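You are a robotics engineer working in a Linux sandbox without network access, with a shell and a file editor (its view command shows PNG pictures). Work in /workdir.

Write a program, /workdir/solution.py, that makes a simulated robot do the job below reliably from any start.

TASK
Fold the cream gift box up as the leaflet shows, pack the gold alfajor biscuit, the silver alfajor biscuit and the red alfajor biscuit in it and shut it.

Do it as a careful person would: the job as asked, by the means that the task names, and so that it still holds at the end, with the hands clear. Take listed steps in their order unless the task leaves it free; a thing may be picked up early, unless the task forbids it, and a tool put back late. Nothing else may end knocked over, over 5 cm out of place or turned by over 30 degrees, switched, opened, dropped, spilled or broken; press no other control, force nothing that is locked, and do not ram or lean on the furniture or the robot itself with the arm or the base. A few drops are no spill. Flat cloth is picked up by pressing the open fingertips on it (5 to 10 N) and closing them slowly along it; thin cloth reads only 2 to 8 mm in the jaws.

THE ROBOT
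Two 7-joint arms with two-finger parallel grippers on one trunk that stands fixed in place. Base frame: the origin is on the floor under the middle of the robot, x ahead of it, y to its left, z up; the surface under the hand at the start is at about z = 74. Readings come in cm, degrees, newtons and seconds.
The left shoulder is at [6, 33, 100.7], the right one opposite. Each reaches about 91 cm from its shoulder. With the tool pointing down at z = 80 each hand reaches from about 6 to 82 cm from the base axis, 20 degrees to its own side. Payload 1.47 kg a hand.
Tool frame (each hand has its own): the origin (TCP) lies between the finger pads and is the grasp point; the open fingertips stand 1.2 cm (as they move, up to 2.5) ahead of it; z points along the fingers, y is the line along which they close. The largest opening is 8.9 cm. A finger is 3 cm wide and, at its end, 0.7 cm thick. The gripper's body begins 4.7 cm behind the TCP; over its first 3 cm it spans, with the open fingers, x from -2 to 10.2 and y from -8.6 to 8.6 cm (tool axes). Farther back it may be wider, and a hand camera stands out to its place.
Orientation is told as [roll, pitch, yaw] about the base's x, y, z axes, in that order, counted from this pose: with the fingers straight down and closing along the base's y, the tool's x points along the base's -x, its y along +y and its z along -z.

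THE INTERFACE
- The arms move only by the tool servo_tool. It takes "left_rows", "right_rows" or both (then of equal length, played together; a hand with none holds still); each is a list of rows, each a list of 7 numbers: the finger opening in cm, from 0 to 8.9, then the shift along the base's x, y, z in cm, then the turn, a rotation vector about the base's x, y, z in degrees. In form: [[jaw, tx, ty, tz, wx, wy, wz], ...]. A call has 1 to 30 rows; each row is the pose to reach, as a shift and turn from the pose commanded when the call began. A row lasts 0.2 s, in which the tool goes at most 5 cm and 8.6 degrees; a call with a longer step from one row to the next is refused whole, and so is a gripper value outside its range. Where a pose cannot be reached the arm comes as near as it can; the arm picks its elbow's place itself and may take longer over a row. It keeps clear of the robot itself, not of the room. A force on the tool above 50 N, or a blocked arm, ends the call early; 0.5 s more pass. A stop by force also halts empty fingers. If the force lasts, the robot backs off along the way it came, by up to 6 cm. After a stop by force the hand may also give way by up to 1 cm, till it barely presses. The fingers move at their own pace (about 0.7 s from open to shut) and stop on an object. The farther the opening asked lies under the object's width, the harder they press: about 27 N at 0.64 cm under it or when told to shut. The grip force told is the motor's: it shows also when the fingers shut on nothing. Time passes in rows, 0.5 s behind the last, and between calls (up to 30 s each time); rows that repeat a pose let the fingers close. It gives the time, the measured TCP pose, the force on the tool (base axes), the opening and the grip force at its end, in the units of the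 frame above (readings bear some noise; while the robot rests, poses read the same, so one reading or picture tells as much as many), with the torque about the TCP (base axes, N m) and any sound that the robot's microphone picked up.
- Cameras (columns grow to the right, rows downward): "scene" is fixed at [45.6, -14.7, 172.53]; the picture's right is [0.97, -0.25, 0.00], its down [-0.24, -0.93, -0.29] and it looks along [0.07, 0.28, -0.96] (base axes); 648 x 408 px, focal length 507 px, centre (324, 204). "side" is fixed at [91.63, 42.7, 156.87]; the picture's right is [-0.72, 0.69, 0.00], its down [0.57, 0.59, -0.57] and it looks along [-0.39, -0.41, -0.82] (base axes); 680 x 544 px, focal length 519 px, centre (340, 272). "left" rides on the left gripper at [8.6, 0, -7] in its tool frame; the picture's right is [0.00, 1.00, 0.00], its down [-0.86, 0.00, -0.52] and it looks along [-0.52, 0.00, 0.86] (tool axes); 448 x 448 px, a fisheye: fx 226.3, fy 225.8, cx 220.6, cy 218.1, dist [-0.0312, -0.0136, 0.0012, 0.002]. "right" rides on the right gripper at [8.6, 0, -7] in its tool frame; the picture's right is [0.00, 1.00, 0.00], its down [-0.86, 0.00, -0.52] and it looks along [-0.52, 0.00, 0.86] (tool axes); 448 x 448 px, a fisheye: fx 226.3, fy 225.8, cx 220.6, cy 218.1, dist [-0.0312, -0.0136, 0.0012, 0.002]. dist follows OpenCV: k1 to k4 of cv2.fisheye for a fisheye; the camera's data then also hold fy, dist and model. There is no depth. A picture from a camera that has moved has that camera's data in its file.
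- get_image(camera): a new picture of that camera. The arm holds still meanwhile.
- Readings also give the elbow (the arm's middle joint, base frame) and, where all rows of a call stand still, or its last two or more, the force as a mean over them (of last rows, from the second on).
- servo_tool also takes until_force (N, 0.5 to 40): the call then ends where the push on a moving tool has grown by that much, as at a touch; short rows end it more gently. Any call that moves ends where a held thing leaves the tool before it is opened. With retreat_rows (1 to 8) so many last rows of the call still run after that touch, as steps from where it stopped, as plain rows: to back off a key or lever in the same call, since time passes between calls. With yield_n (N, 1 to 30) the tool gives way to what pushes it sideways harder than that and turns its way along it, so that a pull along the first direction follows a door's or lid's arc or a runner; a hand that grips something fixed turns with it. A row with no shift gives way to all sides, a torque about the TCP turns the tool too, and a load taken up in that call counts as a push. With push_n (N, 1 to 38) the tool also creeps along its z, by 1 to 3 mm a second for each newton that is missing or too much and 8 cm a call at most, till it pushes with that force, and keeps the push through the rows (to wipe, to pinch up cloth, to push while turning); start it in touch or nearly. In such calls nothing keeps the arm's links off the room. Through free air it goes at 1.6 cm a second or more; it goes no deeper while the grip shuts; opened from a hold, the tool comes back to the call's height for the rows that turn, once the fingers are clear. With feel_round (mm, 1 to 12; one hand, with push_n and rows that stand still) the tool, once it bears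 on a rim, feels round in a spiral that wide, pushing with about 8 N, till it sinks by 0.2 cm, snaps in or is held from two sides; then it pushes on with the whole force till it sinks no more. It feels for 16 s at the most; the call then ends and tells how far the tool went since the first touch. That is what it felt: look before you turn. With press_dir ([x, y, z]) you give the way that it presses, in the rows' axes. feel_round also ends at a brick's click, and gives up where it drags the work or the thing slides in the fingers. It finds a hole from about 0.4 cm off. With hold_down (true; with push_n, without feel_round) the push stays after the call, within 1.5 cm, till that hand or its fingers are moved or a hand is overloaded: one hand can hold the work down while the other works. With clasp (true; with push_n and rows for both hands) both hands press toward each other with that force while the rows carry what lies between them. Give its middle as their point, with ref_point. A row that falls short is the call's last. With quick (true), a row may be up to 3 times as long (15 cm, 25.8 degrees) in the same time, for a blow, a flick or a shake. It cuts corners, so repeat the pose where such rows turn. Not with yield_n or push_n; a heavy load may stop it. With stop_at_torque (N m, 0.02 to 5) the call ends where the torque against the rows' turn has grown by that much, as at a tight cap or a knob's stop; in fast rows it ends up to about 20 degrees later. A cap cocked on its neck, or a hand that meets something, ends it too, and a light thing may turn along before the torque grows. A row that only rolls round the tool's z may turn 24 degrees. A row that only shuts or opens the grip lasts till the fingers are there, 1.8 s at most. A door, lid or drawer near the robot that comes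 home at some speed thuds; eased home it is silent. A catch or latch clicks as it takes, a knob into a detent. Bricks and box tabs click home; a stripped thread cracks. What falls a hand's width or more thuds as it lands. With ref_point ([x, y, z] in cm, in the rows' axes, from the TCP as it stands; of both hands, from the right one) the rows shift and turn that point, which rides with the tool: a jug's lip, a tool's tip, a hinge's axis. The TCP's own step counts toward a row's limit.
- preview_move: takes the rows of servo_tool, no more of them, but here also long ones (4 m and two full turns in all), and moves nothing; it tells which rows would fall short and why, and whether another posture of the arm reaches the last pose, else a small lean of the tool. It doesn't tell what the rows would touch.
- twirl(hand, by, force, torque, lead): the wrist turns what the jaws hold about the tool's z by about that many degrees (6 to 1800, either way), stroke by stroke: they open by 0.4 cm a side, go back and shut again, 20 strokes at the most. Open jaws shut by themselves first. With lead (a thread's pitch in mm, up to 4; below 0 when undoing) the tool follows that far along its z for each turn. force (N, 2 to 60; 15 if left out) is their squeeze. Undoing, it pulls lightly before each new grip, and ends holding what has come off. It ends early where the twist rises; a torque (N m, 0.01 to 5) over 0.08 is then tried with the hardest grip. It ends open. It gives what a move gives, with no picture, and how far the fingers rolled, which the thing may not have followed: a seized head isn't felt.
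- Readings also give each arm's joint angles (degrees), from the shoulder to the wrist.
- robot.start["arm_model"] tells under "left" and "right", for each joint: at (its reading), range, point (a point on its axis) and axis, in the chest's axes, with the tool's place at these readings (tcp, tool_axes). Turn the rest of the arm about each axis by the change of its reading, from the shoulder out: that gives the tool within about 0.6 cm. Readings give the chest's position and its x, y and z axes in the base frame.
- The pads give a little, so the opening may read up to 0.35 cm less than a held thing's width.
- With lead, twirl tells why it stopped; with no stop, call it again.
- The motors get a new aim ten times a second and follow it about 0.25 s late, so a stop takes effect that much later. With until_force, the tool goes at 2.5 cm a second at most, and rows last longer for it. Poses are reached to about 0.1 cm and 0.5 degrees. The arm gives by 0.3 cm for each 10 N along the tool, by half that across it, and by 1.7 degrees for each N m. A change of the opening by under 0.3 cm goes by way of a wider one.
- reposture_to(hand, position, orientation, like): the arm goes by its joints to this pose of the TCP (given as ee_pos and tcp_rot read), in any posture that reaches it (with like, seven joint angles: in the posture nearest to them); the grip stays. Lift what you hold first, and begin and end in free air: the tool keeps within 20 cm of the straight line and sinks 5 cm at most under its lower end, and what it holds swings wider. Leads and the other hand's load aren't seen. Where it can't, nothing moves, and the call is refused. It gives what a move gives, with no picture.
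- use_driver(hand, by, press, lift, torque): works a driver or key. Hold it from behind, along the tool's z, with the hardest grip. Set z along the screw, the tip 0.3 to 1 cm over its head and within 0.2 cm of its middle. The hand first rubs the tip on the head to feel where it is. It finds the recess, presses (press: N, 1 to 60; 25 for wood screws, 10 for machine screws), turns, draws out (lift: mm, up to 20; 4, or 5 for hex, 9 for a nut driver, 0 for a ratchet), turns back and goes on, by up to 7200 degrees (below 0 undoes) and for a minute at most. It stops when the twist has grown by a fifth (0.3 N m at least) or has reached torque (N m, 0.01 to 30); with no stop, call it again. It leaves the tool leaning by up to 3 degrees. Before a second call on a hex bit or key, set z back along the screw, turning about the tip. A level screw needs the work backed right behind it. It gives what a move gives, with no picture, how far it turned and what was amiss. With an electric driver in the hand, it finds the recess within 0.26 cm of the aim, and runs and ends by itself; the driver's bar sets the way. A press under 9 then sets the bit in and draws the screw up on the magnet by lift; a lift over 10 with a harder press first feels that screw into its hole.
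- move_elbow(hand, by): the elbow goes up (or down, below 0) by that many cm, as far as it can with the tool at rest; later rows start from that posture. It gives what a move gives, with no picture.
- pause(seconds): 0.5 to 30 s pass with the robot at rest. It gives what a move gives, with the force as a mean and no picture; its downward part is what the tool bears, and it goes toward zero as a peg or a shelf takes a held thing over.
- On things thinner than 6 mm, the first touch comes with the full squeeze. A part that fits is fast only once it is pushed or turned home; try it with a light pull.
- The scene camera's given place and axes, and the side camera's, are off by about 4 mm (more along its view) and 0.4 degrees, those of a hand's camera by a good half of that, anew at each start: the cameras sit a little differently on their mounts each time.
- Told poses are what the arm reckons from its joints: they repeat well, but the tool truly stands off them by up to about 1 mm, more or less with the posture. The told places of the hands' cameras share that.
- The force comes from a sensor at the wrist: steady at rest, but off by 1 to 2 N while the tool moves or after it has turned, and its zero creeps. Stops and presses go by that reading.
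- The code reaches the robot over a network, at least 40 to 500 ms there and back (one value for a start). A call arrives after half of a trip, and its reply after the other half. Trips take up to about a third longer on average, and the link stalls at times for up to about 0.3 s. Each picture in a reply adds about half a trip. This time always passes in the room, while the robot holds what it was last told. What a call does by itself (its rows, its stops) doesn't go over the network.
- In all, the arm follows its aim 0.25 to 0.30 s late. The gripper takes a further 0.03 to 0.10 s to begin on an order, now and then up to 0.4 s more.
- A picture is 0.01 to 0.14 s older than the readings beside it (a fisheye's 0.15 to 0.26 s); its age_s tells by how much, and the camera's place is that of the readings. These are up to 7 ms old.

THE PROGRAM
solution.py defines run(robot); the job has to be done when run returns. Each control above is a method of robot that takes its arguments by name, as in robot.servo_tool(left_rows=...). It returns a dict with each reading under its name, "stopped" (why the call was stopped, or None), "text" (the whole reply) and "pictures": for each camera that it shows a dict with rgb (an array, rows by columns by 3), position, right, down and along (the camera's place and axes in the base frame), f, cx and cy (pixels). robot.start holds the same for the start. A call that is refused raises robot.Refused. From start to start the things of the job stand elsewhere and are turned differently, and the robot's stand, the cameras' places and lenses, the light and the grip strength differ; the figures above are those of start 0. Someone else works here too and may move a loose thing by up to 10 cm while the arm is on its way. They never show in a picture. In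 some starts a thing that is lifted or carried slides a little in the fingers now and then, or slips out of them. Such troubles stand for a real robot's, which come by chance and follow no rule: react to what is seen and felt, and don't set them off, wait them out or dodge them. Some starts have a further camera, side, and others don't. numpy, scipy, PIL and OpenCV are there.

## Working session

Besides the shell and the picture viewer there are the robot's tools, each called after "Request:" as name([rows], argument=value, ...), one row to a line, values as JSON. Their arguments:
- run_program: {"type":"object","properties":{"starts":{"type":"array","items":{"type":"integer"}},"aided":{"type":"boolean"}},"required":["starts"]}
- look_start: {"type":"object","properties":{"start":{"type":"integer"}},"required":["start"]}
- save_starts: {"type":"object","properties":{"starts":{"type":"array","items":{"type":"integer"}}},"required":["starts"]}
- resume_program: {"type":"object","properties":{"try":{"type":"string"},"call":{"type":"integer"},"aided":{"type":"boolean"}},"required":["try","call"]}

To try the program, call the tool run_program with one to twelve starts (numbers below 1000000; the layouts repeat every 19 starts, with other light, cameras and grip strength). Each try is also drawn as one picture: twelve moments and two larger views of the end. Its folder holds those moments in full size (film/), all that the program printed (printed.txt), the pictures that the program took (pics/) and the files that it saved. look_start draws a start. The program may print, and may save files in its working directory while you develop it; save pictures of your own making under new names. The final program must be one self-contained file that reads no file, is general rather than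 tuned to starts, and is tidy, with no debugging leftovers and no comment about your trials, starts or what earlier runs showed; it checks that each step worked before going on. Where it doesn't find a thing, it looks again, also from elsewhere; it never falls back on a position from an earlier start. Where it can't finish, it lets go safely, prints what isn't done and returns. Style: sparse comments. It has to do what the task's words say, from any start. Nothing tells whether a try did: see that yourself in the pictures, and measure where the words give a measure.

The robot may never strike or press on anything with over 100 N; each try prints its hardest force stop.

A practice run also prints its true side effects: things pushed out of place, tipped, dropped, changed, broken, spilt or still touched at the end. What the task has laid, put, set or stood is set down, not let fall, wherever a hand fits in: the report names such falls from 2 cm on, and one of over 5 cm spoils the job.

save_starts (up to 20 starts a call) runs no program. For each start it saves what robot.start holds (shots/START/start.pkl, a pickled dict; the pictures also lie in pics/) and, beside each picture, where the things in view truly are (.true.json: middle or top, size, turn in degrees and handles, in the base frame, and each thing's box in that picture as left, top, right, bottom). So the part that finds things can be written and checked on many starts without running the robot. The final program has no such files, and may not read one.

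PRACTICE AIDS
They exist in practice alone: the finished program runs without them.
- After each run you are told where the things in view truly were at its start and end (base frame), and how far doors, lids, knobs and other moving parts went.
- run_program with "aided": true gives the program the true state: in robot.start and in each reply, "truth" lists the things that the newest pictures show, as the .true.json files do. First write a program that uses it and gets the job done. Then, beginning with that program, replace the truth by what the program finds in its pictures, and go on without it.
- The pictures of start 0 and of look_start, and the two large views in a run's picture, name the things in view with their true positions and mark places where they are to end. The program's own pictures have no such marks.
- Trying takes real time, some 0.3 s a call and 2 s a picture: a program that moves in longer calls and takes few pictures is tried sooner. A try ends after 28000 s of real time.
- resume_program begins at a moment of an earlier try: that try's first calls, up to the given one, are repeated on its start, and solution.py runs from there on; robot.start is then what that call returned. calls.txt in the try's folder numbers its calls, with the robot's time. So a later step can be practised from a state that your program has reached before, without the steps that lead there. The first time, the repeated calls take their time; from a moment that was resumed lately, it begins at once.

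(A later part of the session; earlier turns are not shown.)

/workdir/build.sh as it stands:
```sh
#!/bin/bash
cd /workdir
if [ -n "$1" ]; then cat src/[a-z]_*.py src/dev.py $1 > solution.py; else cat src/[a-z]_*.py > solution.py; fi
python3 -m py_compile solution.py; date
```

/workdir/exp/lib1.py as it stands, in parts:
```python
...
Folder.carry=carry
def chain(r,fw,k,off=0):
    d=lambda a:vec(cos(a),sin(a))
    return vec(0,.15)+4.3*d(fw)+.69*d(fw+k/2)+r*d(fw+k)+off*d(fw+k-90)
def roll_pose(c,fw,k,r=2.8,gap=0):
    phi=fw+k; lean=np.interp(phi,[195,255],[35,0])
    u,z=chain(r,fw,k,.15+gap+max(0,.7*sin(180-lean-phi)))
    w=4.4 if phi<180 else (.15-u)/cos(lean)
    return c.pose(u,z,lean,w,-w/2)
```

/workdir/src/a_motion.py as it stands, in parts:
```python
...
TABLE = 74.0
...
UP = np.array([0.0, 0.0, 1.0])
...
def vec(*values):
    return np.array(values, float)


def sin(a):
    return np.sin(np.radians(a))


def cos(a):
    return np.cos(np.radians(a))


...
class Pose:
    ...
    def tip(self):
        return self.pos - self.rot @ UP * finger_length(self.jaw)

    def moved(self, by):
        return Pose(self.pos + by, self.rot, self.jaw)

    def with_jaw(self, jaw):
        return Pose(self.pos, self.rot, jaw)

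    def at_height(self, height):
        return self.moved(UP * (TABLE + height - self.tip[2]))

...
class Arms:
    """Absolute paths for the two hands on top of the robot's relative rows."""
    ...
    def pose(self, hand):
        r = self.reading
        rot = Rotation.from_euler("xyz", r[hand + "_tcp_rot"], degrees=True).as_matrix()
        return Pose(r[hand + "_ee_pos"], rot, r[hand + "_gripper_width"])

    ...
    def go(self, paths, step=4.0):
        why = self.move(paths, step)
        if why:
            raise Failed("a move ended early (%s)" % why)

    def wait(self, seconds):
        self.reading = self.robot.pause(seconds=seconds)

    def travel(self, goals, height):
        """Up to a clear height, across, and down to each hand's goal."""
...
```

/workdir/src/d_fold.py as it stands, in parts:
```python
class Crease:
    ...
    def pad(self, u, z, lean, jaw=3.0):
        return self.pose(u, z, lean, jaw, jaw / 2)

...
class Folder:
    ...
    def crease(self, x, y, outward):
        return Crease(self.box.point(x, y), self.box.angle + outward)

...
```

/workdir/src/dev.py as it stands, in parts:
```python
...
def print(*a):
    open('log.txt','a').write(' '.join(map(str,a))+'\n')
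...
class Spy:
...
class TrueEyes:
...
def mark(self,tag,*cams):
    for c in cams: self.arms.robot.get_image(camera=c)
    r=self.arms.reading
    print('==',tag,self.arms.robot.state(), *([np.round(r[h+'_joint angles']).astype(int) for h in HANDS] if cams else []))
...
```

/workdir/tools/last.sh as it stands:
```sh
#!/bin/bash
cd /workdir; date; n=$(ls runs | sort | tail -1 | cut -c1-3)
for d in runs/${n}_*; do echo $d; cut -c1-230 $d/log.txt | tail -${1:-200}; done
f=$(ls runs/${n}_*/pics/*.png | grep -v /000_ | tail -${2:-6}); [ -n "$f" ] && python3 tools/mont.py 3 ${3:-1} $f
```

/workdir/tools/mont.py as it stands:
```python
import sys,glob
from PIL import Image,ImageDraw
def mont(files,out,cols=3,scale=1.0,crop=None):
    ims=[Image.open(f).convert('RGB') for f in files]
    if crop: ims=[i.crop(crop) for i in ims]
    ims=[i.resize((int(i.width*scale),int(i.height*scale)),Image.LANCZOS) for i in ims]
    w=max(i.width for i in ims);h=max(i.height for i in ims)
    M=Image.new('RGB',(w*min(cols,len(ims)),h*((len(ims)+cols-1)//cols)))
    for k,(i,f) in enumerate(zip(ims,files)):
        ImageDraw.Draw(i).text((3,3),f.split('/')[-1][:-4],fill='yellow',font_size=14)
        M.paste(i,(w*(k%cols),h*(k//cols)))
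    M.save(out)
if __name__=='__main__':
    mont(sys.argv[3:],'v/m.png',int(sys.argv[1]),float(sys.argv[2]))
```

Request:
resume_program(try="014_start0", call=90, aided=true)

```text
start 0: the program ran to its end; ended at 284 s after 19 calls; force stops 0; side effects: gift is still touched; picture: runs/016_start0/film.png
truly, at the start (base frame, cm): cream gift box middle [57.4, 5.3, 74.1], turned -94.0 degrees; alfajor biscuit middle [76.2, 24.5, 74.9], turned 19.0 degrees; cream gift box inside top [57.5, 5.3, 74.3], turned -94.0 degrees; alfajor biscuit middle [53.8, -16.1, 74.9], turned -102.0 degrees; alfajor biscuit middle [45.9, 28.4, 74.9], turned 66.0 degrees; cream gift box right front ear middle [48.4, -6.3, 74.1], turned to -0.0 degrees (shut 90.0, open 0.0); cream gift box left front ear middle [50.3, 18.2, 74.1], turned to -0.0 degrees (shut 90.0, open 0.0); cream gift box right side middle [56.4, -7.0, 74.1], turned to 0.0 degrees (shut 90.0, open 0.0); cream gift box left side middle [58.3, 17.6, 74.1], turned to 0.0 degrees (shut 90.0, open 0.0); cream gift box wall top middle [47.1, 6.1, 74.1], turned to -0.0 degrees (shut 90.0, open 0.0); cream gift box inner wall middle [44.7, 6.3, 74.1], turned to -0.0 degrees (shut 90.0, open 0.0); cream gift box front wall middle [49.6, 5.9, 74.1], turned to -0.0 degrees (shut 90.0, open 0.0); cream gift box right back ear middle [64.1, -7.5, 74.1], turned to 0.0 degrees (shut 90.0, open 0.0); cream gift box left back ear middle [66.1, 17.0, 74.1], turned to 0.0 degrees (shut 90.0, open 0.0); cream gift box back wall middle [65.2, 4.7, 74.1], turned to -0.0 degrees (shut 90.0, open 0.0); cream gift box right lid wing middle [71.8, -7.1, 74.1], turned to 0.0 degrees (shut 90.0, open 0.0)
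truly, at the end (base frame, cm): cream gift box middle [57.1, -2.4, 74.1], turned 0.0 degrees; alfajor biscuit middle [76.2, 24.5, 74.9], turned 19.0 degrees; cream gift box inside top [57.1, -2.2, 74.3], turned 0.0 degrees; alfajor biscuit middle [55.0, -32.0, 74.9], turned -102.0 degrees; alfajor biscuit middle [45.9, 28.4, 74.9], turned 66.0 degrees; cream gift box back wall middle [57.2, 5.5, 74.1], turned to 0.2 degrees (shut 90.0, open 0.0); cream gift box inner wall middle [57.1, -9.6, 79.7], turned to 70.9 degrees (shut 90.0, open 0.0); cream gift box left back ear middle [49.1, 3.1, 76.6], turned to 87.7 degrees (shut 90.0, open 0.0); cream gift box right back ear middle [65.2, 3.1, 76.6], turned to 86.0 degrees (shut 90.0, open 0.0); cream gift box wall top middle [57.1, -10.9, 77.8], turned to 9.6 degrees (shut 90.0, open 0.0); cream gift box front wall middle [57.1, -9.4, 75.8], turned to 51.3 degrees (shut 90.0, open 0.0); cream gift box left side middle [46.7, -2.3, 76.3], turned to 81.6 degrees (shut 90.0, open 0.0); cream gift box right side middle [67.6, -2.4, 76.3], turned to 81.1 degrees (shut 90.0, open 0.0); cream gift box lid middle [57.2, 12.8, 74.2], turned to -0.1 degrees (shut 90.0, open 0.0); cream gift box right front ear middle [64.9, -7.9, 76.7], turned to 85.3 degrees (shut 90.0, open 0.0); cream gift box left front ear middle [49.3, -7.8, 76.7], turned to 85.9 degrees (shut 90.0, open 0.0)
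truly, parts that move: cream gift box right front ear turns from 90 (shut) to 0 (open) degrees: -0 at the start, -0 to 92.3 on the way, 85.3 at the end; cream gift box left front ear turns from 90 (shut) to 0 (open) degrees: -0 at the start, -0 to 94.6 on the way, 85.9 at the end; cream gift box right side turns from 90 (shut) to 0 (open) degrees: 0 at the start, 0 to 85.7 on the way, 81.1 at the end; cream gift box left side turns from 90 (shut) to 0 (open) degrees: 0 at the start, 0 to 85.7 on the way, 81.6 at the end; cream gift box wall top turns from 90 (shut) to 0 (open) degrees: -0 at the start, -0.9 to 23.3 on the way, 9.6 at the end; cream gift box inner wall turns from 90 (shut) to 0 (open) degrees: -0 at the start, -0.6 to 121.9 on the way, 70.9 at the end; cream gift box front wall turns from 90 (shut) to 0 (open) degrees: -0 at the start, -0 to 91.1 on the way, 51.3 at the end; cream gift box right back ear turns from 90 (shut) to 0 (open) degrees: 0 at the start, 0 to 86.1 on the way, 86 at the end
```

```bash
cd /workdir && tools/last.sh 60 9 .8 | cut -c1-170
```

```text
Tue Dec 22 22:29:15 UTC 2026
runs/016_start0
1 253s __init__ Fl(-0 2 17) Fr(-1 -0 -0) box[57.1, -2.4, 74.1] 90/0 FW=39 IW=45 LBE=88 LFE=86 LS=81 RBE=86 RFE=85 RS=76
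2 256s run Fl(0 1 18) R(57.1 -16.0 4.41 w4.4) Fr(-1 0 -1)
3 259s run Fl(0 1 17) R(57.1 -12.5 5.86 w4.4) Fr(-2 -0 -1) FW=53 IW=51
4 262s run Fl(0 1 17) R(57.1 -9.7 5.90 w4.4) Fr(-2 -1 -0) FW=69 IW=59 WT=3
5 264s run Fl(0 1 18) R(57.1 -7.7 5.04 w4.4) Fr(-2 -1 1) FW=82 IW=70 LFE=88 RFE=87 WT=6
6 266s run Fl(0 1 17) R(57.1 -6.8 4.11 w4.4) Fr(-1 -1 2) FW=88 IW=80 LFE=89 RFE=89 WT=8
== 92  box[57.1, -2.4, 74.1] 90/0 FW=88 IW=80 LBE=88 LFE=89 LS=81 RBE=86 RFE=89 RS=76 WT=8 [ 51  42 -34 106  84  55 -36] [ 31  30 -16 111  63  48 -30]
8 268s run Fl(1 1 17) R(57.1 -6.5 3.59 w4.2) Fr(-5 -2 10) FW=91 IW=87 LFE=95 RFE=92 RS=77 WT=9
9 270s run Fl(1 1 17) R(57.1 -6.5 3.57 w3.4) Fr(-8 -2 17) box[57.1, -2.3, 74.1] 90/0 IW=98 LFE=91 RFE=91 RS=79
== 130  box[57.1, -2.3, 74.1] 90/0 FW=91 IW=100 LBE=88 LFE=91 LS=81 RBE=86 RFE=91 RS=79 WT=10 [ 51  42 -34 106  84  55 -36] [ 40  31 -21 109  48  44 -14]
11 273s run Fl(1 1 17) R(57.2 -6.7 3.17 w2.9) Fr(-8 -0 16) FW=90 IW=111 LFE=90 LS=82 RFE=90 RS=82 WT=14
== 150  box[57.1, -2.3, 74.1] 90/0 FW=90 IW=112 LBE=88 LFE=90 LS=82 RBE=86 RFE=90 RS=82 WT=13 [ 51  42 -34 106  84  55 -36] [ 49  33 -28 106  34  44   1]
13 275s run Fl(1 1 17) R(57.2 -6.9 2.90 w2.4) Fr(-5 1 16) IW=118 LS=84 RS=84 WT=19
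14 277s run Fl(1 1 16) R(57.2 -7.1 2.76 w2.2) Fr(-7 3 18) IW=122 LS=85 RS=85 WT=21
== 180  box[57.1, -2.4, 74.1] 90/0 FW=90 IW=122 LBE=88 LFE=90 LS=85 RBE=86 RFE=90 RS=85 WT=23 [ 51  42 -34 106  84  55 -36] [ 56  37 -33 102  27  48   9]
16 280s run Fl(1 1 17) R(57.2 -7.1 2.73 w4.0) Fr(-1 1 2) box[57.1, -2.4, 74.1] 90/0 FW=87 IW=116 LFE=89 LS=86 RFE=89 RS=86 WT=16
17 282s run Fl(0 1 17) R(57.2 -7.7 9.06 w4.0) Fr(-1 0 -0) FW=51 IW=71 LFE=86 LS=82 RFE=85 RS=81 WT=10
== end  box[57.1, -2.4, 74.1] 90/0 FW=51 IW=71 LBE=88 LFE=86 LS=82 RBE=86 RFE=85 RS=81 WT=10 [ 51  42 -34 106  84  55 -36] [ 57  31 -36 101  22  56  12]
```

View /workdir/v/m.png

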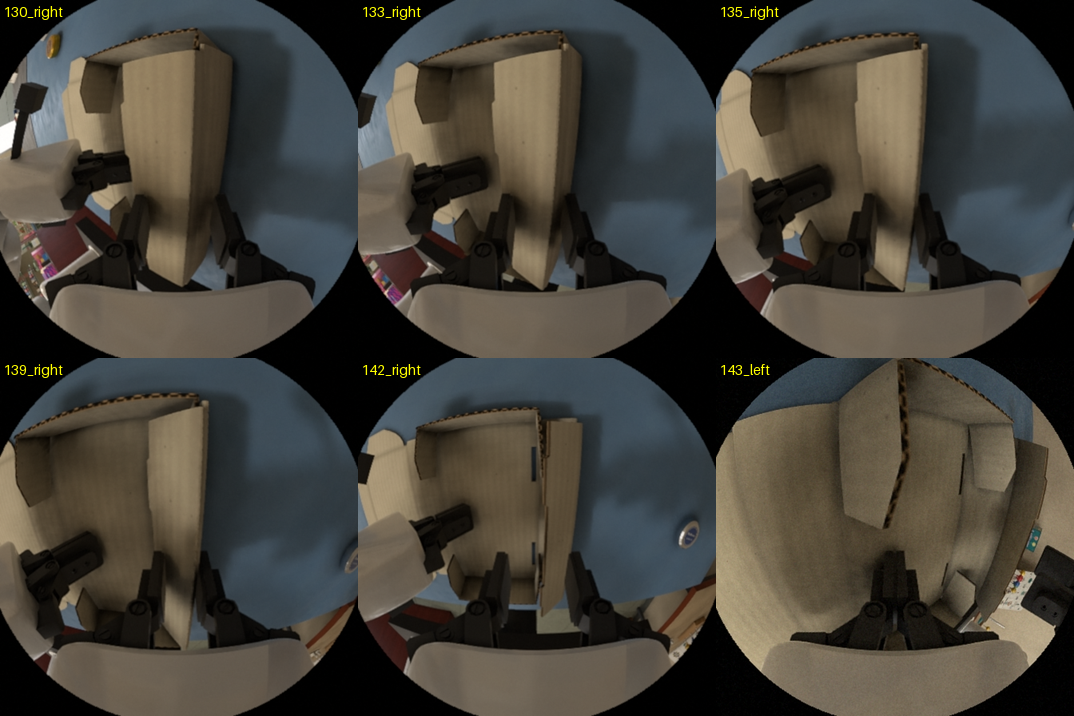

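```bash
cd /workdir && cat exp/lib1.py > exp/e13.py; cat >> exp/e13.py <<'E'
def run(robot):
    robot=Spy(robot); arms=Arms(robot); eyes=TrueEyes(robot); f=Folder(arms,eyes); box=eyes.box
    c=f.crease(-5.65,0,180); h=c.hand
    arms.aim[h]=roll_pose(c,90,150)
    for z in (1.4,.8,.2,-.4):
        arms.go({h:c.pad(.35,z,0,2.7)},.3)
        if arms.pose(h).tip[2]-TABLE<1: break
    f.mark('low','right')
    for w in (2.2,1.7,1.2,.7,.2):
        arms.go({h:[c.pose(-max(.35,w/2-.2),.8,0,w)]*3},.3); print(arms.reading[h+'_grasp_force'])
    f.mark('shut','right')
    a=arms.aim[h].with_jaw(4); arms.go({h:[a,a,a]}); arms.go({h:a.at_height(9)}); f.mark('end','right','left')
E
./build.sh exp/e13.py; sed -n 100,103p runs/016_start0/calls.txt
```

```text
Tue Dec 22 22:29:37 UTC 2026
100 270.2 s get_image
101 272.6 s servo_tool
102 273.1 s get_image
103 275.4 s servo_tool
```

Request:
resume_program(try="016_start0", call=101, aided=true)

```text
start 0: the program ran to its end; ended at 299 s after 17 calls; force stops 0; side effects: gift is still touched; picture: runs/017_start0/film.png
truly, at the start (base frame, cm): cream gift box middle [57.4, 5.3, 74.1], turned -94.0 degrees; alfajor biscuit middle [76.2, 24.5, 74.9], turned 19.0 degrees; cream gift box inside top [57.5, 5.3, 74.3], turned -94.0 degrees; alfajor biscuit middle [53.8, -16.1, 74.9], turned -102.0 degrees; alfajor biscuit middle [45.9, 28.4, 74.9], turned 66.0 degrees; cream gift box right front ear middle [48.4, -6.3, 74.1], turned to -0.0 degrees (shut 90.0, open 0.0); cream gift box left front ear middle [50.3, 18.2, 74.1], turned to -0.0 degrees (shut 90.0, open 0.0); cream gift box right side middle [56.4, -7.0, 74.1], turned to 0.0 degrees (shut 90.0, open 0.0); cream gift box left side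 middle [58.3, 17.6, 74.1], turned to 0.0 degrees (shut 90.0, open 0.0); cream gift box wall top middle [47.1, 6.1, 74.1], turned to -0.0 degrees (shut 90.0, open 0.0); cream gift box inner wall middle [44.7, 6.3, 74.1], turned to -0.0 degrees (shut 90.0, open 0.0); cream gift box front wall middle [49.6, 5.9, 74.1], turned to -0.0 degrees (shut 90.0, open 0.0); cream gift box right back ear middle [64.1, -7.5, 74.1], turned to 0.0 degrees (shut 90.0, open 0.0); cream gift box left back ear middle [66.1, 17.0, 74.1], turned to 0.0 degrees (shut 90.0, open 0.0); cream gift box back wall middle [65.2, 4.7, 74.1], turned to -0.0 degrees (shut 90.0, open 0.0); cream gift box right lid wing middle [71.8, -7.1, 74.1], turned to 0.0 degrees (shut 90.0, open 0.0)
truly, at the end (base frame, cm): cream gift box middle [57.1, -1.6, 74.1], turned 0.0 degrees; alfajor biscuit middle [76.2, 24.5, 74.9], turned 19.0 degrees; cream gift box inside top [57.2, -1.5, 74.3], turned 0.0 degrees; alfajor biscuit middle [55.0, -32.0, 74.9], turned -102.0 degrees; alfajor biscuit middle [45.9, 28.4, 74.9], turned 66.0 degrees; cream gift box back wall middle [57.2, 6.2, 74.1], turned to 0.1 degrees (shut 90.0, open 0.0); cream gift box inner wall middle [57.1, -9.0, 79.7], turned to 70.3 degrees (shut 90.0, open 0.0); cream gift box wall top middle [57.1, -10.2, 77.8], turned to 6.8 degrees (shut 90.0, open 0.0); cream gift box left back ear middle [49.1, 3.8, 76.6], turned to 87.6 degrees (shut 90.0, open 0.0); cream gift box right back ear middle [65.2, 3.9, 76.6], turned to 85.9 degrees (shut 90.0, open 0.0); cream gift box front wall middle [57.1, -8.6, 75.8], turned to 51.2 degrees (shut 90.0, open 0.0); cream gift box left side middle [46.7, -1.6, 76.3], turned to 81.5 degrees (shut 90.0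, open 0.0); cream gift box right side middle [67.6, -1.6, 76.3], turned to 81.0 degrees (shut 90.0, open 0.0); cream gift box left front ear middle [49.4, -7.1, 76.7], turned to 85.9 degrees (shut 90.0, open 0.0); cream gift box right front ear middle [65.0, -7.2, 76.7], turned to 85.3 degrees (shut 90.0, open 0.0); cream gift box lid middle [57.2, 13.5, 74.2], turned to -0.0 degrees (shut 90.0, open 0.0)
truly, parts that move: cream gift box right front ear turns from 90 (shut) to 0 (open) degrees: -0 at the start, -0 to 92.3 on the way, 85.3 at the end; cream gift box left front ear turns from 90 (shut) to 0 (open) degrees: -0 at the start, -0 to 94.6 on the way, 85.9 at the end; cream gift box right side turns from 90 (shut) to 0 (open) degrees: 0 at the start, 0 to 84.1 on the way, 81 at the end; cream gift box left side turns from 90 (shut) to 0 (open) degrees: 0 at the start, 0 to 84.2 on the way, 81.5 at the end; cream gift box wall top turns from 90 (shut) to 0 (open) degrees: -0 at the start, -0 to 17.9 on the way, 6.8 at the end; cream gift box inner wall turns from 90 (shut) to 0 (open) degrees: -0 at the start, -0 to 120.3 on the way, 70.3 at the end; cream gift box front wall turns from 90 (shut) to 0 (open) degrees: -0 at the start, -0 to 91.1 on the way, 51.2 at the end; cream gift box right back ear turns from 90 (shut) to 0 (open) degrees: 0 at the start, 0 to 86 on the way, 85.9 at the end
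```

```bash
cd /workdir && tools/last.sh 60 9 .8 | cut -c1-170
```

```text
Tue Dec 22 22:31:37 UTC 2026
runs/017_start0
1 274s __init__ Fl(1 1 17) Fr(-6 -1 14) box[57.1, -2.3, 74.1] 90/0 FW=90 IW=115 LBE=88 LFE=90 LS=83 RBE=86 RFE=90 RS=82 WT=13
2 276s run Fl(1 1 17) R(57.2 -6.6 2.12 w3.0) Fr(-2 2 10) IW=120 LS=84 RS=84 WT=18
3 279s run Fl(1 1 2) R(57.3 -7.0 1.31 w4.2) Fr(-2 -1 -0) box[57.2, -2.4, 74.1] 90/0 FW=77 IW=93 LFE=88 RFE=88 WT=9
   ! ['stopped in row 2 (right hand): the held thing left the tool; the commanded pose is now the measured one']
4 280s run L(57.2 0.1 0.52 w0.0) Fl(-0 2 4) R(57.4 -6.9 1.35 w3.5) Fr(-2 -4 7) box[57.2, -1.9, 74.1] 90/0 FW=81 IW=70 LS=82 RS=82 WT=6
5 282s run Fl(0 3 4) R(57.4 -7.0 1.17 w3.7) Fr(-6 -7 14) FW=80 IW=76 RS=81 WT=2
6 284s run Fl(1 3 4) R(57.5 -7.3 0.43 w3.9) Fr(-2 -8 10) box[57.3, -1.7, 74.1] 90/0 FW=74 IW=91 LFE=86 RFE=86 WT=3
== low  box[57.3, -1.6, 74.1] 90/0 FW=73 IW=92 LBE=88 LFE=86 LS=82 RBE=86 RFE=86 RS=81 WT=3 [ 51  42 -34 106  84  55 -36] [ 55  40 -32 102  28  46   9]
8 287s run Fl(-1 3 6) R(57.3 -7.1 0.87 w3.6) Fr(1 -2 -1) box[57.2, -1.5, 74.2] 90/1 FW=75 IW=85
19.3
9 288s run Fl(-1 3 6) R(57.2 -7.2 0.86 w3.6) Fr(2 -1 -1) box[57.1, -1.5, 74.2] 90/1 FW=73 IW=84 WT=4
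19.4
10 290s run Fl(-2 2 6) R(57.2 -7.4 0.93 w3.6) Fr(1 0 -1) box[57.1, -1.6, 74.2] 90/1 FW=72 WT=6
18.7
11 292s run Fl(-1 2 6) R(57.2 -7.4 0.94 w3.6) Fr(1 0 -1)
18.9
12 293s run Fl(-1 2 6) R(57.2 -7.4 0.94 w3.6) Fr(1 0 -1) box[57.1, -1.6, 74.3] 90/1 FW=71
18.8
== shut  box[57.1, -1.6, 74.3] 90/1 FW=71 IW=84 LBE=88 LFE=86 LS=82 RBE=86 RFE=86 RS=81 WT=6 [ 51  42 -34 106  84  55 -36] [ 54  39 -32 102  28  46   9]
14 296s run Fl(-0 2 5) R(57.1 -7.4 0.95 w4.0) Fr(-1 -1 -1) box[57.1, -1.6, 74.1] 90/0 FW=64 IW=70 RFE=85
15 298s run Fl(-1 2 6) R(57.2 -7.5 9.17 w4.0) Fr(-1 -0 -1) FW=51 WT=7
== end  box[57.1, -1.6, 74.1] 90/0 FW=51 IW=70 LBE=88 LFE=86 LS=82 RBE=86 RFE=85 RS=81 WT=7 [ 51  42 -34 106  84  55 -36] [ 57  30 -35 101  21  55  12]
```

View /workdir/v/m.png

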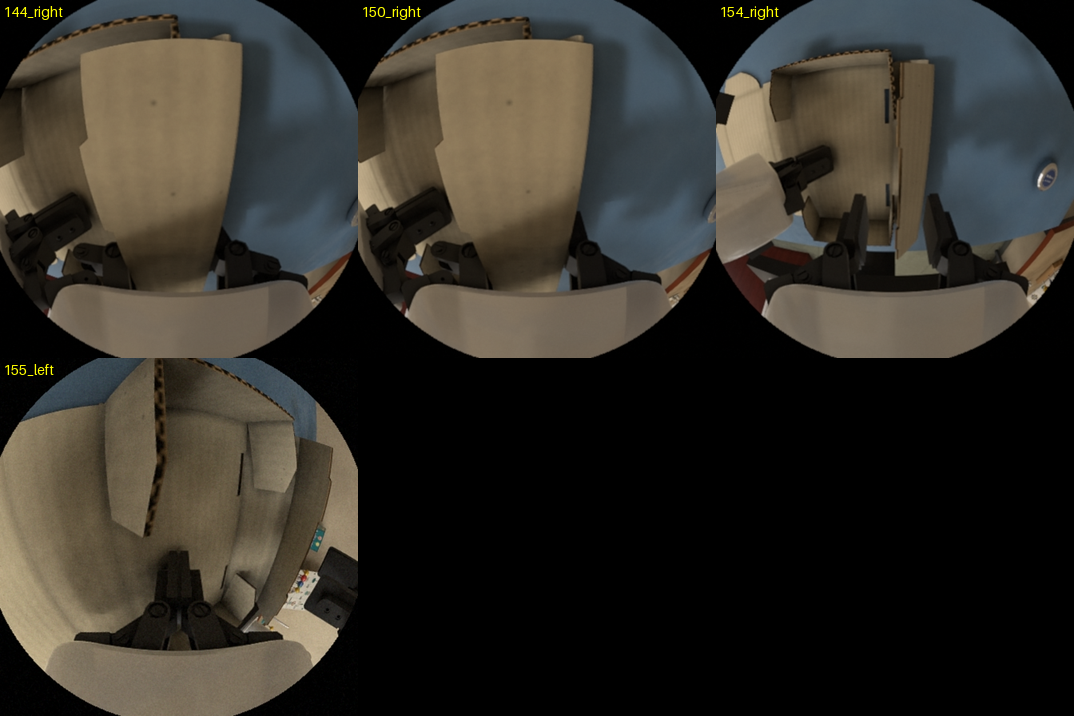

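```bash
cd /workdir && cat exp/lib1.py > exp/e13.py; cat >> exp/e13.py <<'E'
def run(robot):
    robot=Spy(robot); arms=Arms(robot); eyes=TrueEyes(robot); f=Folder(arms,eyes); box=eyes.box
    c=f.crease(-5.65,0,180); h=c.hand
    arms.aim[h]=roll_pose(c,90,150)
    arms.go({h:roll_pose(c,90,165)},.4)
    arms.aim[h]=arms.aim[h].with_jaw(.3)
    for z in (1.5,1.2,.9,.9,.9):
        w=arms.pose(h).jaw
        arms.go({h:[c.pose(.15-w/2,z,0,.3)]},.3); arms.wait(3); print(arms.reading[h+'_grasp_force'])
    f.mark('shut','right')
    a=arms.aim[h].with_jaw(4); arms.go({h:[a,a,a]}); arms.go({h:a.at_height(9)}); f.mark('end','right','left')
E
./build.sh exp/e13.py
```

```text
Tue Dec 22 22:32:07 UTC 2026
```

Request:
resume_program(try="016_start0", call=101, aided=true)

```text
start 0: the program ran to its end; ended at 311 s after 17 calls; force stops 0; side effects: gift is still touched; picture: runs/018_start0/film.png
truly, at the start (base frame, cm): cream gift box middle [57.4, 5.3, 74.1], turned -94.0 degrees; alfajor biscuit middle [76.2, 24.5, 74.9], turned 19.0 degrees; cream gift box inside top [57.5, 5.3, 74.3], turned -94.0 degrees; alfajor biscuit middle [53.8, -16.1, 74.9], turned -102.0 degrees; alfajor biscuit middle [45.9, 28.4, 74.9], turned 66.0 degrees; cream gift box right front ear middle [48.4, -6.3, 74.1], turned to -0.0 degrees (shut 90.0, open 0.0); cream gift box left front ear middle [50.3, 18.2, 74.1], turned to -0.0 degrees (shut 90.0, open 0.0); cream gift box right side middle [56.4, -7.0, 74.1], turned to 0.0 degrees (shut 90.0, open 0.0); cream gift box left side middle [58.3, 17.6, 74.1], turned to 0.0 degrees (shut 90.0, open 0.0); cream gift box wall top middle [47.1, 6.1, 74.1], turned to -0.0 degrees (shut 90.0, open 0.0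); cream gift box inner wall middle [44.7, 6.3, 74.1], turned to -0.0 degrees (shut 90.0, open 0.0); cream gift box front wall middle [49.6, 5.9, 74.1], turned to -0.0 degrees (shut 90.0, open 0.0); cream gift box right back ear middle [64.1, -7.5, 74.1], turned to 0.0 degrees (shut 90.0, open 0.0); cream gift box left back ear middle [66.1, 17.0, 74.1], turned to 0.0 degrees (shut 90.0, open 0.0); cream gift box back wall middle [65.2, 4.7, 74.1], turned to -0.0 degrees (shut 90.0, open 0.0); cream gift box right lid wing middle [71.8, -7.1, 74.1], turned to 0.0 degrees (shut 90.0, open 0.0)
truly, at the end (base frame, cm): cream gift box middle [57.2, -2.3, 74.1], turned 0.0 degrees; alfajor biscuit middle [76.2, 24.5, 74.9], turned 19.0 degrees; cream gift box inside top [57.2, -2.2, 74.3], turned 0.0 degrees; alfajor biscuit middle [55.0, -32.0, 74.9], turned -102.0 degrees; alfajor biscuit middle [45.9, 28.4, 74.9], turned 66.0 degrees; cream gift box back wall middle [57.2, 5.5, 74.1], turned to 0.1 degrees (shut 90.0, open 0.0); cream gift box inner wall middle [57.2, -8.7, 79.0], turned to 73.7 degrees (shut 90.0, open 0.0); cream gift box wall top middle [57.2, -10.6, 77.9], turned to 34.0 degrees (shut 90.0, open 0.0); cream gift box left back ear middle [49.1, 3.1, 76.6], turned to 87.7 degrees (shut 90.0, open 0.0); cream gift box right back ear middle [65.3, 3.2, 76.6], turned to 86.0 degrees (shut 90.0, open 0.0); cream gift box front wall middle [57.2, -9.3, 75.9], turned to 52.2 degrees (shut 90.0, open 0.0); cream gift box left side middle [46.7, -2.3, 76.3], turned to 81.6 degrees (shut 90.0, open 0.0); cream gift box right side middle [67.7, -2.3, 76.3], turned to 81.1 degrees (shut 90.0, open 0.0); cream gift box lid middle [57.2, 12.8, 74.2], turned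 to -0.1 degrees (shut 90.0, open 0.0); cream gift box left front ear middle [49.4, -7.8, 76.7], turned to 85.9 degrees (shut 90.0, open 0.0); cream gift box right front ear middle [65.0, -7.9, 76.7], turned to 85.3 degrees (shut 90.0, open 0.0)
truly, parts that move: cream gift box right front ear turns from 90 (shut) to 0 (open) degrees: -0 at the start, -0 to 90 on the way, 85.3 at the end; cream gift box left front ear turns from 90 (shut) to 0 (open) degrees: -0 at the start, -0 to 90 on the way, 85.9 at the end; cream gift box right side turns from 90 (shut) to 0 (open) degrees: 0 at the start, 0 to 87.7 on the way, 81.1 at the end; cream gift box left side turns from 90 (shut) to 0 (open) degrees: 0 at the start, 0 to 87.7 on the way, 81.6 at the end; cream gift box wall top turns from 90 (shut) to 0 (open) degrees: -0 at the start, -0 to 60.1 on the way, 34 at the end; cream gift box inner wall turns from 90 (shut) to 0 (open) degrees: -0 at the start, -0 to 125.3 on the way, 73.7 at the end; cream gift box front wall turns from 90 (shut) to 0 (open) degrees: -0 at the start, -0 to 90.6 on the way, 52.2 at the end; cream gift box right back ear turns from 90 (shut) to 0 (open) degrees: 0 at the start, 0 to 86 on the way, 86 at the end
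```

```bash
cd /workdir && tools/last.sh 60 9 .8 | cut -c1-170
```

```text
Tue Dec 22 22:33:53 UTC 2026
runs/018_start0
1 274s __init__ Fl(1 1 17) Fr(-6 -1 14) box[57.1, -2.3, 74.1] 90/0 FW=90 IW=115 LBE=88 LFE=90 LS=83 RBE=86 RFE=90 RS=82 WT=13
2 276s run Fl(1 1 16) R(57.2 -7.0 2.82 w2.4) Fr(-5 1 16) IW=119 LS=84 RS=84 WT=20
3 278s run Fl(2 1 16) R(57.2 -7.1 2.71 w2.1) Fr(-10 -6 22) IW=122 LS=85 RS=85 WT=22
4 282s wait Fl(1 1 17) Fr(-6 -7 14) box[57.2, -2.3, 74.1] 90/0 FW=91 IW=125 LS=87 RS=87 WT=37
26.9
5 283s run Fl(1 1 16) R(57.2 -7.5 1.97 w1.2) Fr(-6 -4 14) IW=124 WT=48
6 287s wait Fl(1 1 17) Fr(-5 -5 12) IW=121 LS=88 RS=88 WT=59
23.0
7 289s run Fl(2 2 17) R(57.3 -7.6 1.84 w0.9) Fr(-6 -2 16) IW=120
8 293s wait Fl(2 1 16) Fr(-7 -2 18) WT=60
23.0
9 294s run Fl(2 1 16) R(57.3 -7.6 1.81 w0.9) Fr(-7 -2 18)
10 298s wait Fl(2 1 17) Fr(-5 -2 15) IW=119
23.3
11 299s run Fl(2 1 17) R(57.3 -7.6 1.77 w0.9) Fr(-6 -2 17)
12 303s wait Fl(2 2 17) Fr(-4 -2 14)
22.9
== shut  box[57.2, -2.3, 74.1] 90/0 FW=91 IW=119 LBE=88 LFE=90 LS=88 RBE=86 RFE=90 RS=88 WT=60 [ 51  42 -34 106  84  55 -36] [ 55  38 -33 102  27  47   9]
14 307s run Fl(1 1 17) R(57.2 -7.6 1.91 w4.0) Fr(-2 1 1) FW=87 IW=102 LFE=89 LS=87 RFE=89 RS=87 WT=46
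15 309s run Fl(1 1 17) R(57.0 -7.7 8.93 w4.0) Fr(-2 0 -1) FW=52 IW=74 LFE=86 LS=82 RFE=85 RS=81 WT=34
== end  box[57.2, -2.3, 74.1] 90/0 FW=52 IW=74 LBE=88 LFE=86 LS=82 RBE=86 RFE=85 RS=81 WT=34 [ 51  42 -34 106  84  55 -36] [ 57  31 -36 101  22  55  12]
```

View /workdir/v/m.png

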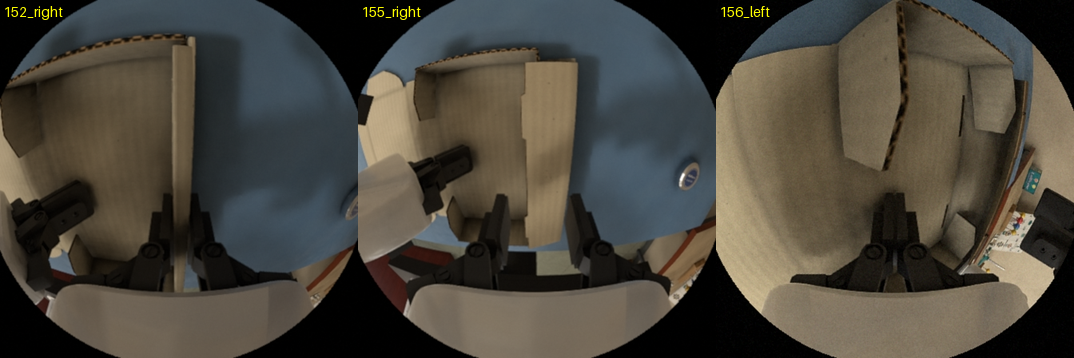

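```bash
cd /workdir
python3 - <<'E'
import json,glob
print([ [t['foot_top_z'][0] for t in json.load(open(f'shots/{i}/pics/000_scene.true.json'))['things'] if 'foot_top_z' in t][0] for i in range(19)])
s=open('exp/lib1.py').read()
s=s[:s.index('def chain(')]+'''def chain(r,fw,wt,iw=0,off=0):
    d=lambda a:vec(cos(a),sin(a))
    return vec(0,.15)+4.3*d(fw)+.69*d(fw+wt)+r*d(fw+wt+iw)+off*d(fw+wt+iw-90)
def roll_pose(c,fw,wt,iw,r=3.0,gap=0):
    phi=fw+wt+iw; lean=35; w=4.8
    u,z=chain(r,fw,wt,iw,.15+gap+max(0,.7*sin(180-lean-phi)))
    if phi>190:
        lean=np.degrees(np.arctan2(z-(4.45-r),.15-u)); w=np.hypot(z-(4.45-r),.15-u)
    return c.pose(u,z,lean,w,-w/2)
'''
open('exp/lib1.py','w').write(s)
E
cat exp/lib1.py > exp/e14.py; cat >> exp/e14.py <<'E'
def run(robot):
    robot=Spy(robot); arms=Arms(robot); eyes=TrueEyes(robot); f=Folder(arms,eyes); box=eyes.box
    c=f.crease(-5.65,0,180); h=c.hand
    P=lambda fw,k,w=0:c.pose(*chain(-.45,fw,k),90-fw-k,w)
    arms.go({h:c.pad(.15,4.7,0)},.5); arms.wait(3)
    arms.go({h:[P(90,0)]*4},.4); f.mark('pinch','right')
    for fw,k in((65,30),(45,55),(25,78),(15,90)): arms.go({h:P(fw,k)},.5)
    arms.wait(7); f.mark('kinked','right')
    arms.go({h:[P(30,75),P(50,50)]},.5)
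    a=arms.aim[h].with_jaw(4.8); arms.go({h:[a,a,a]})
    arms.travel({h:roll_pose(c,35,45,0,gap=1)},10)
    for q in((52,52,0),(68,60,3),(80,72,5),(87,86,8),(90,95,15),(90,95,40),(90,93,65),(90,90,90)):
        p=roll_pose(c,*q)
        if q[2]>20: p=p.moved(-UP*.6).with_jaw(p.jaw-.3)
        arms.go({h:p},.3)
        if q[2] in(15,65): f.mark(q,'right')
    arms.wait(5); f.mark('shut','right')
    a=arms.aim[h].with_jaw(4); arms.go({h:[a,a,a]}); arms.go({h:a.at_height(9)}); f.mark('end','right')
E
./build.sh exp/e14.py; sed -n 78,80p runs/014_start0/calls.txt
```

```text
[74.0, 74.0, 74.0, 74.0, 74.0, 74.0, 74.0, 74.0, 74.0, 74.0, 74.0, 74.0, 74.0, 74.0, 74.0, 74.0, 74.0, 74.0, 74.0]
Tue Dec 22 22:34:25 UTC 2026
78 223.2 s servo_tool
79 226.3 s servo_tool
80 229.0 s servo_tool
```

Request:
resume_program(try="014_start0", call=79, aided=true)

```text
start 0: the program ran to its end; ended at 294 s after 29 calls; force stops 0; side effects: gift is still touched; picture: runs/019_start0/film.png
truly, at the start (base frame, cm): cream gift box middle [57.4, 5.3, 74.1], turned -94.0 degrees; alfajor biscuit middle [76.2, 24.5, 74.9], turned 19.0 degrees; cream gift box inside top [57.5, 5.3, 74.3], turned -94.0 degrees; alfajor biscuit middle [53.8, -16.1, 74.9], turned -102.0 degrees; alfajor biscuit middle [45.9, 28.4, 74.9], turned 66.0 degrees; cream gift box right front ear middle [48.4, -6.3, 74.1], turned to -0.0 degrees (shut 90.0, open 0.0); cream gift box left front ear middle [50.3, 18.2, 74.1], turned to -0.0 degrees (shut 90.0, open 0.0); cream gift box right side middle [56.4, -7.0, 74.1], turned to 0.0 degrees (shut 90.0, open 0.0); cream gift box left side middle [58.3, 17.6, 74.1], turned to 0.0 degrees (shut 90.0, open 0.0); cream gift box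 wall top middle [47.1, 6.1, 74.1], turned to -0.0 degrees (shut 90.0, open 0.0); cream gift box inner wall middle [44.7, 6.3, 74.1], turned to -0.0 degrees (shut 90.0, open 0.0); cream gift box front wall middle [49.6, 5.9, 74.1], turned to -0.0 degrees (shut 90.0, open 0.0); cream gift box right back ear middle [64.1, -7.5, 74.1], turned to 0.0 degrees (shut 90.0, open 0.0); cream gift box left back ear middle [66.1, 17.0, 74.1], turned to 0.0 degrees (shut 90.0, open 0.0); cream gift box back wall middle [65.2, 4.7, 74.1], turned to -0.0 degrees (shut 90.0, open 0.0); cream gift box right lid wing middle [71.8, -7.1, 74.1], turned to 0.0 degrees (shut 90.0, open 0.0)
truly, at the end (base frame, cm): cream gift box middle [57.1, -2.3, 74.1], turned 0.0 degrees; alfajor biscuit middle [76.2, 24.5, 74.9], turned 19.0 degrees; cream gift box inside top [57.1, -2.2, 74.3], turned 0.0 degrees; alfajor biscuit middle [55.0, -32.0, 74.9], turned -102.0 degrees; alfajor biscuit middle [45.9, 28.4, 74.9], turned 66.0 degrees; cream gift box back wall middle [57.1, 5.5, 74.1], turned to 0.2 degrees (shut 90.0, open 0.0); cream gift box inner wall middle [57.1, -8.8, 79.4], turned to 37.9 degrees (shut 90.0, open 0.0); cream gift box wall top middle [57.1, -10.7, 77.8], turned to 55.9 degrees (shut 90.0, open 0.0); cream gift box left back ear middle [49.1, 3.1, 76.6], turned to 87.7 degrees (shut 90.0, open 0.0); cream gift box right back ear middle [65.2, 3.1, 76.6], turned to 86.0 degrees (shut 90.0, open 0.0); cream gift box front wall middle [57.1, -9.4, 75.8], turned to 50.4 degrees (shut 90.0, open 0.0); cream gift box left side middle [46.6, -2.3, 76.3], turned to 81.6 degrees (shut 90.0, open 0.0); cream gift box right side middle [67.6, -2.4, 76.3], turned to 81.1 degrees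 (shut 90.0, open 0.0); cream gift box lid middle [57.2, 12.8, 74.2], turned to -0.1 degrees (shut 90.0, open 0.0); cream gift box left front ear middle [49.3, -7.8, 76.7], turned to 85.9 degrees (shut 90.0, open 0.0); cream gift box right front ear middle [64.9, -7.9, 76.7], turned to 85.3 degrees (shut 90.0, open 0.0)
truly, parts that move: cream gift box right front ear turns from 90 (shut) to 0 (open) degrees: -0 at the start, -0 to 112.8 on the way, 85.3 at the end; cream gift box left front ear turns from 90 (shut) to 0 (open) degrees: -0 at the start, -0 to 105.3 on the way, 85.9 at the end; cream gift box right side turns from 90 (shut) to 0 (open) degrees: 0 at the start, 0 to 91.3 on the way, 81.1 at the end; cream gift box left side turns from 90 (shut) to 0 (open) degrees: 0 at the start, 0 to 90.3 on the way, 81.6 at the end; cream gift box wall top turns from 90 (shut) to 0 (open) degrees: -0 at the start, -0.9 to 97.7 on the way, 55.9 at the end; cream gift box inner wall turns from 90 (shut) to 0 (open) degrees: -0 at the start, -1.3 to 65.7 on the way, 37.9 at the end; cream gift box front wall turns from 90 (shut) to 0 (open) degrees: -0 at the start, -0 to 91.3 on the way, 50.4 at the end; cream gift box right back ear turns from 90 (shut) to 0 (open) degrees: 0 at the start, 0 to 86.1 on the way, 86 at the end
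```

```bash
cd /workdir && tools/last.sh 60 9 .8 | cut -c1-170
```

```text
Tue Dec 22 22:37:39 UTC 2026
runs/019_start0
1 228s __init__ Fl(-1 2 18) Fr(-1 -2 1) box[57.1, -2.3, 74.1] 90/0 FW=87 IW=4 LBE=88 LFE=89 LS=81 RBE=86 RFE=89 RS=76 WT=5
2 230s run Fl(-1 2 18) R(57.1 -6.7 4.61 w3.1) Fr(-1 -3 1) FW=89 WT=2
3 234s wait Fl(-1 2 18) Fr(-1 -3 1) FW=90 LFE=90
4 236s run Fl(-1 2 18) R(57.1 -8.0 4.54 w0.3) Fr(0 -2 1) RFE=90
== pinch  box[57.1, -2.3, 74.1] 90/0 FW=90 LBE=88 LFE=90 LS=81 RBE=86 RFE=90 RS=76 [ 51  42 -34 106  84  55 -36] [ 51  33 -28 103  20  49  13]
6 239s run Fl(-1 2 18) R(57.1 -9.3 4.36 w0.3) Fr(-0 2 3) FW=72 IW=7 LFE=86 RFE=85 WT=15
7 241s run Fl(-0 2 18) R(57.1 -10.7 3.61 w0.3) Fr(-3 0 6) FW=51 IW=8 WT=40
8 242s run Fl(-0 2 18) R(57.1 -11.8 2.35 w0.3) Fr(-2 -2 6) FW=29 WT=66
9 244s run Fl(-0 2 18) R(57.1 -12.1 1.58 w0.3) Fr(-2 -2 6) FW=18 IW=7 WT=80
10 252s wait Fl(-0 2 18) Fr(-2 -2 4) IW=4 WT=82
== kinked  box[57.1, -2.3, 74.1] 90/0 FW=18 IW=4 LBE=88 LFE=86 LS=81 RBE=86 RFE=85 RS=76 WT=82 [ 51  42 -34 106  84  55 -36] [ 55  40 -33 100  10  52  21]
12 255s run Fl(-1 2 18) R(57.1 -10.7 3.54 w0.3) Fr(0 -2 0) FW=50 IW=2 WT=48
13 257s run Fl(-0 2 17) R(57.1 -10.6 3.73 w4.8) Fr(-1 -0 -0) FW=42 WT=47
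14 260s run Fl(-1 2 18) R(57.1 -15.7 4.50 w4.8) Fr(-2 0 -0)
15 264s run Fl(-0 1 18) R(57.1 -12.2 5.78 w4.8) Fr(-2 -0 -0) FW=53 WT=49
16 268s run Fl(-0 2 17) R(57.0 -9.3 5.70 w4.8) Fr(-1 -0 1) FW=70 IW=2 WT=58
17 271s run Fl(-0 1 17) R(57.1 -7.3 4.59 w4.8) Fr(-2 -1 2) FW=83 IW=5 LFE=94 RFE=99 RS=78 WT=68
18 273s run Fl(0 2 18) R(57.1 -6.3 3.37 w4.8) Fr(-2 -0 4) FW=91 IW=8 LFE=105 LS=86 RFE=113 RS=86 WT=77
19 275s run Fl(0 2 18) R(57.1 -6.1 2.92 w4.4) Fr(-6 -2 10) IW=14 LFE=104 LS=90 RFE=109 RS=91 WT=85
== (90, 95, 15)  box[57.1, -2.3, 74.1] 90/0 FW=91 IW=14 LBE=88 LFE=104 LS=90 RBE=86 RFE=109 RS=91 WT=86 [ 51  42 -34 106  84  55 -36] [ 35  32 -18 110  59  46 -25]
21 278s run Fl(0 2 18) R(57.1 -6.7 1.33 w2.9) Fr(-4 -4 6) FW=89 IW=46 LFE=90 RFE=90 RS=90 WT=97
22 279s run Fl(0 1 17) R(57.1 -7.0 1.15 w2.2) Fr(-4 -2 7) FW=88 IW=60 WT=98
== (90, 93, 65)  box[57.1, -2.3, 74.1] 90/0 FW=88 IW=60 LBE=88 LFE=90 LS=90 RBE=86 RFE=90 RS=90 WT=98 [ 51  42 -34 106  84  55 -36] [ 52  37 -30 105  36  44   1]
24 282s run Fl(1 1 17) R(57.2 -7.1 1.26 w2.2) Fr(-2 3 11) IW=61 WT=97
25 288s wait Fl(1 1 17) Fr(-2 3 9) IW=65 WT=94
== shut  box[57.1, -2.3, 74.1] 90/0 FW=88 IW=66 LBE=88 LFE=90 LS=90 RBE=86 RFE=90 RS=90 WT=94 [ 51  42 -34 106  84  55 -36] [ 55  39 -33 102  30  47   7]
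27 291s run Fl(0 1 17) R(57.1 -7.1 1.43 w4.0) Fr(-2 1 2) FW=87 IW=57 LFE=89 LS=89 RFE=89 RS=89 WT=87
28 293s run Fl(1 1 17) R(57.0 -7.6 8.84 w4.0) Fr(-1 0 -1) FW=50 IW=38 LFE=86 LS=82 RFE=85 RS=81 WT=56
== end  box[57.1, -2.3, 74.1] 90/0 FW=50 IW=38 LBE=88 LFE=86 LS=82 RBE=86 RFE=85 RS=81 WT=56 [ 51  42 -34 106  84  55 -36] [ 58  31 -37 101  23  55  12]
```

View /workdir/v/m.png

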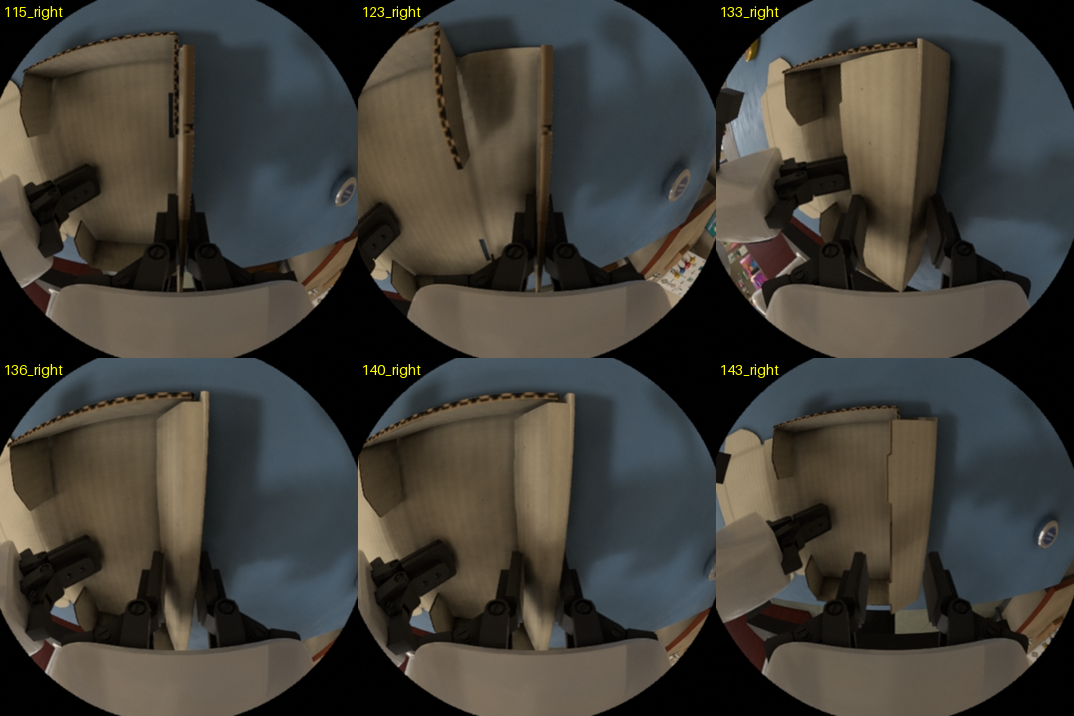

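```bash
cd /workdir && cat exp/lib1.py > exp/e13.py; cat >> exp/e13.py <<'E'
def run(robot):
    robot=Spy(robot); arms=Arms(robot); eyes=TrueEyes(robot); f=Folder(arms,eyes); box=eyes.box
    c=f.crease(-5.65,0,180); h=c.hand
    arms.aim[h]=roll_pose(c,90,93,65).moved(-UP*.6).with_jaw(.3)
    for z in (1.5,1.7,1.9,1.9):
        w=arms.pose(h).jaw
        if w<1.05: break
        arms.go({h:[c.pose(-.5,z,5,.3)]*3},.3); print(arms.reading[h+'_grasp_force'])
    arms.go({h:[c.pose(-.35,1.0,0,.3)]*3},.3)
    arms.go({h:[c.pose(-.35,1.0,0,.95)]*3},.3)
    f.mark('shut','right')
    a=arms.aim[h].with_jaw(4); arms.go({h:[a,a,a]}); arms.go({h:a.at_height(9)}); f.mark('end','right','left')
E
./build.sh exp/e13.py; sed -n 100,103p runs/019_start0/calls.txt
```

```text
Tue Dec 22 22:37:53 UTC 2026
100 277.5 s servo_tool
101 279.0 s servo_tool
102 279.5 s get_image
103 281.6 s servo_tool
```

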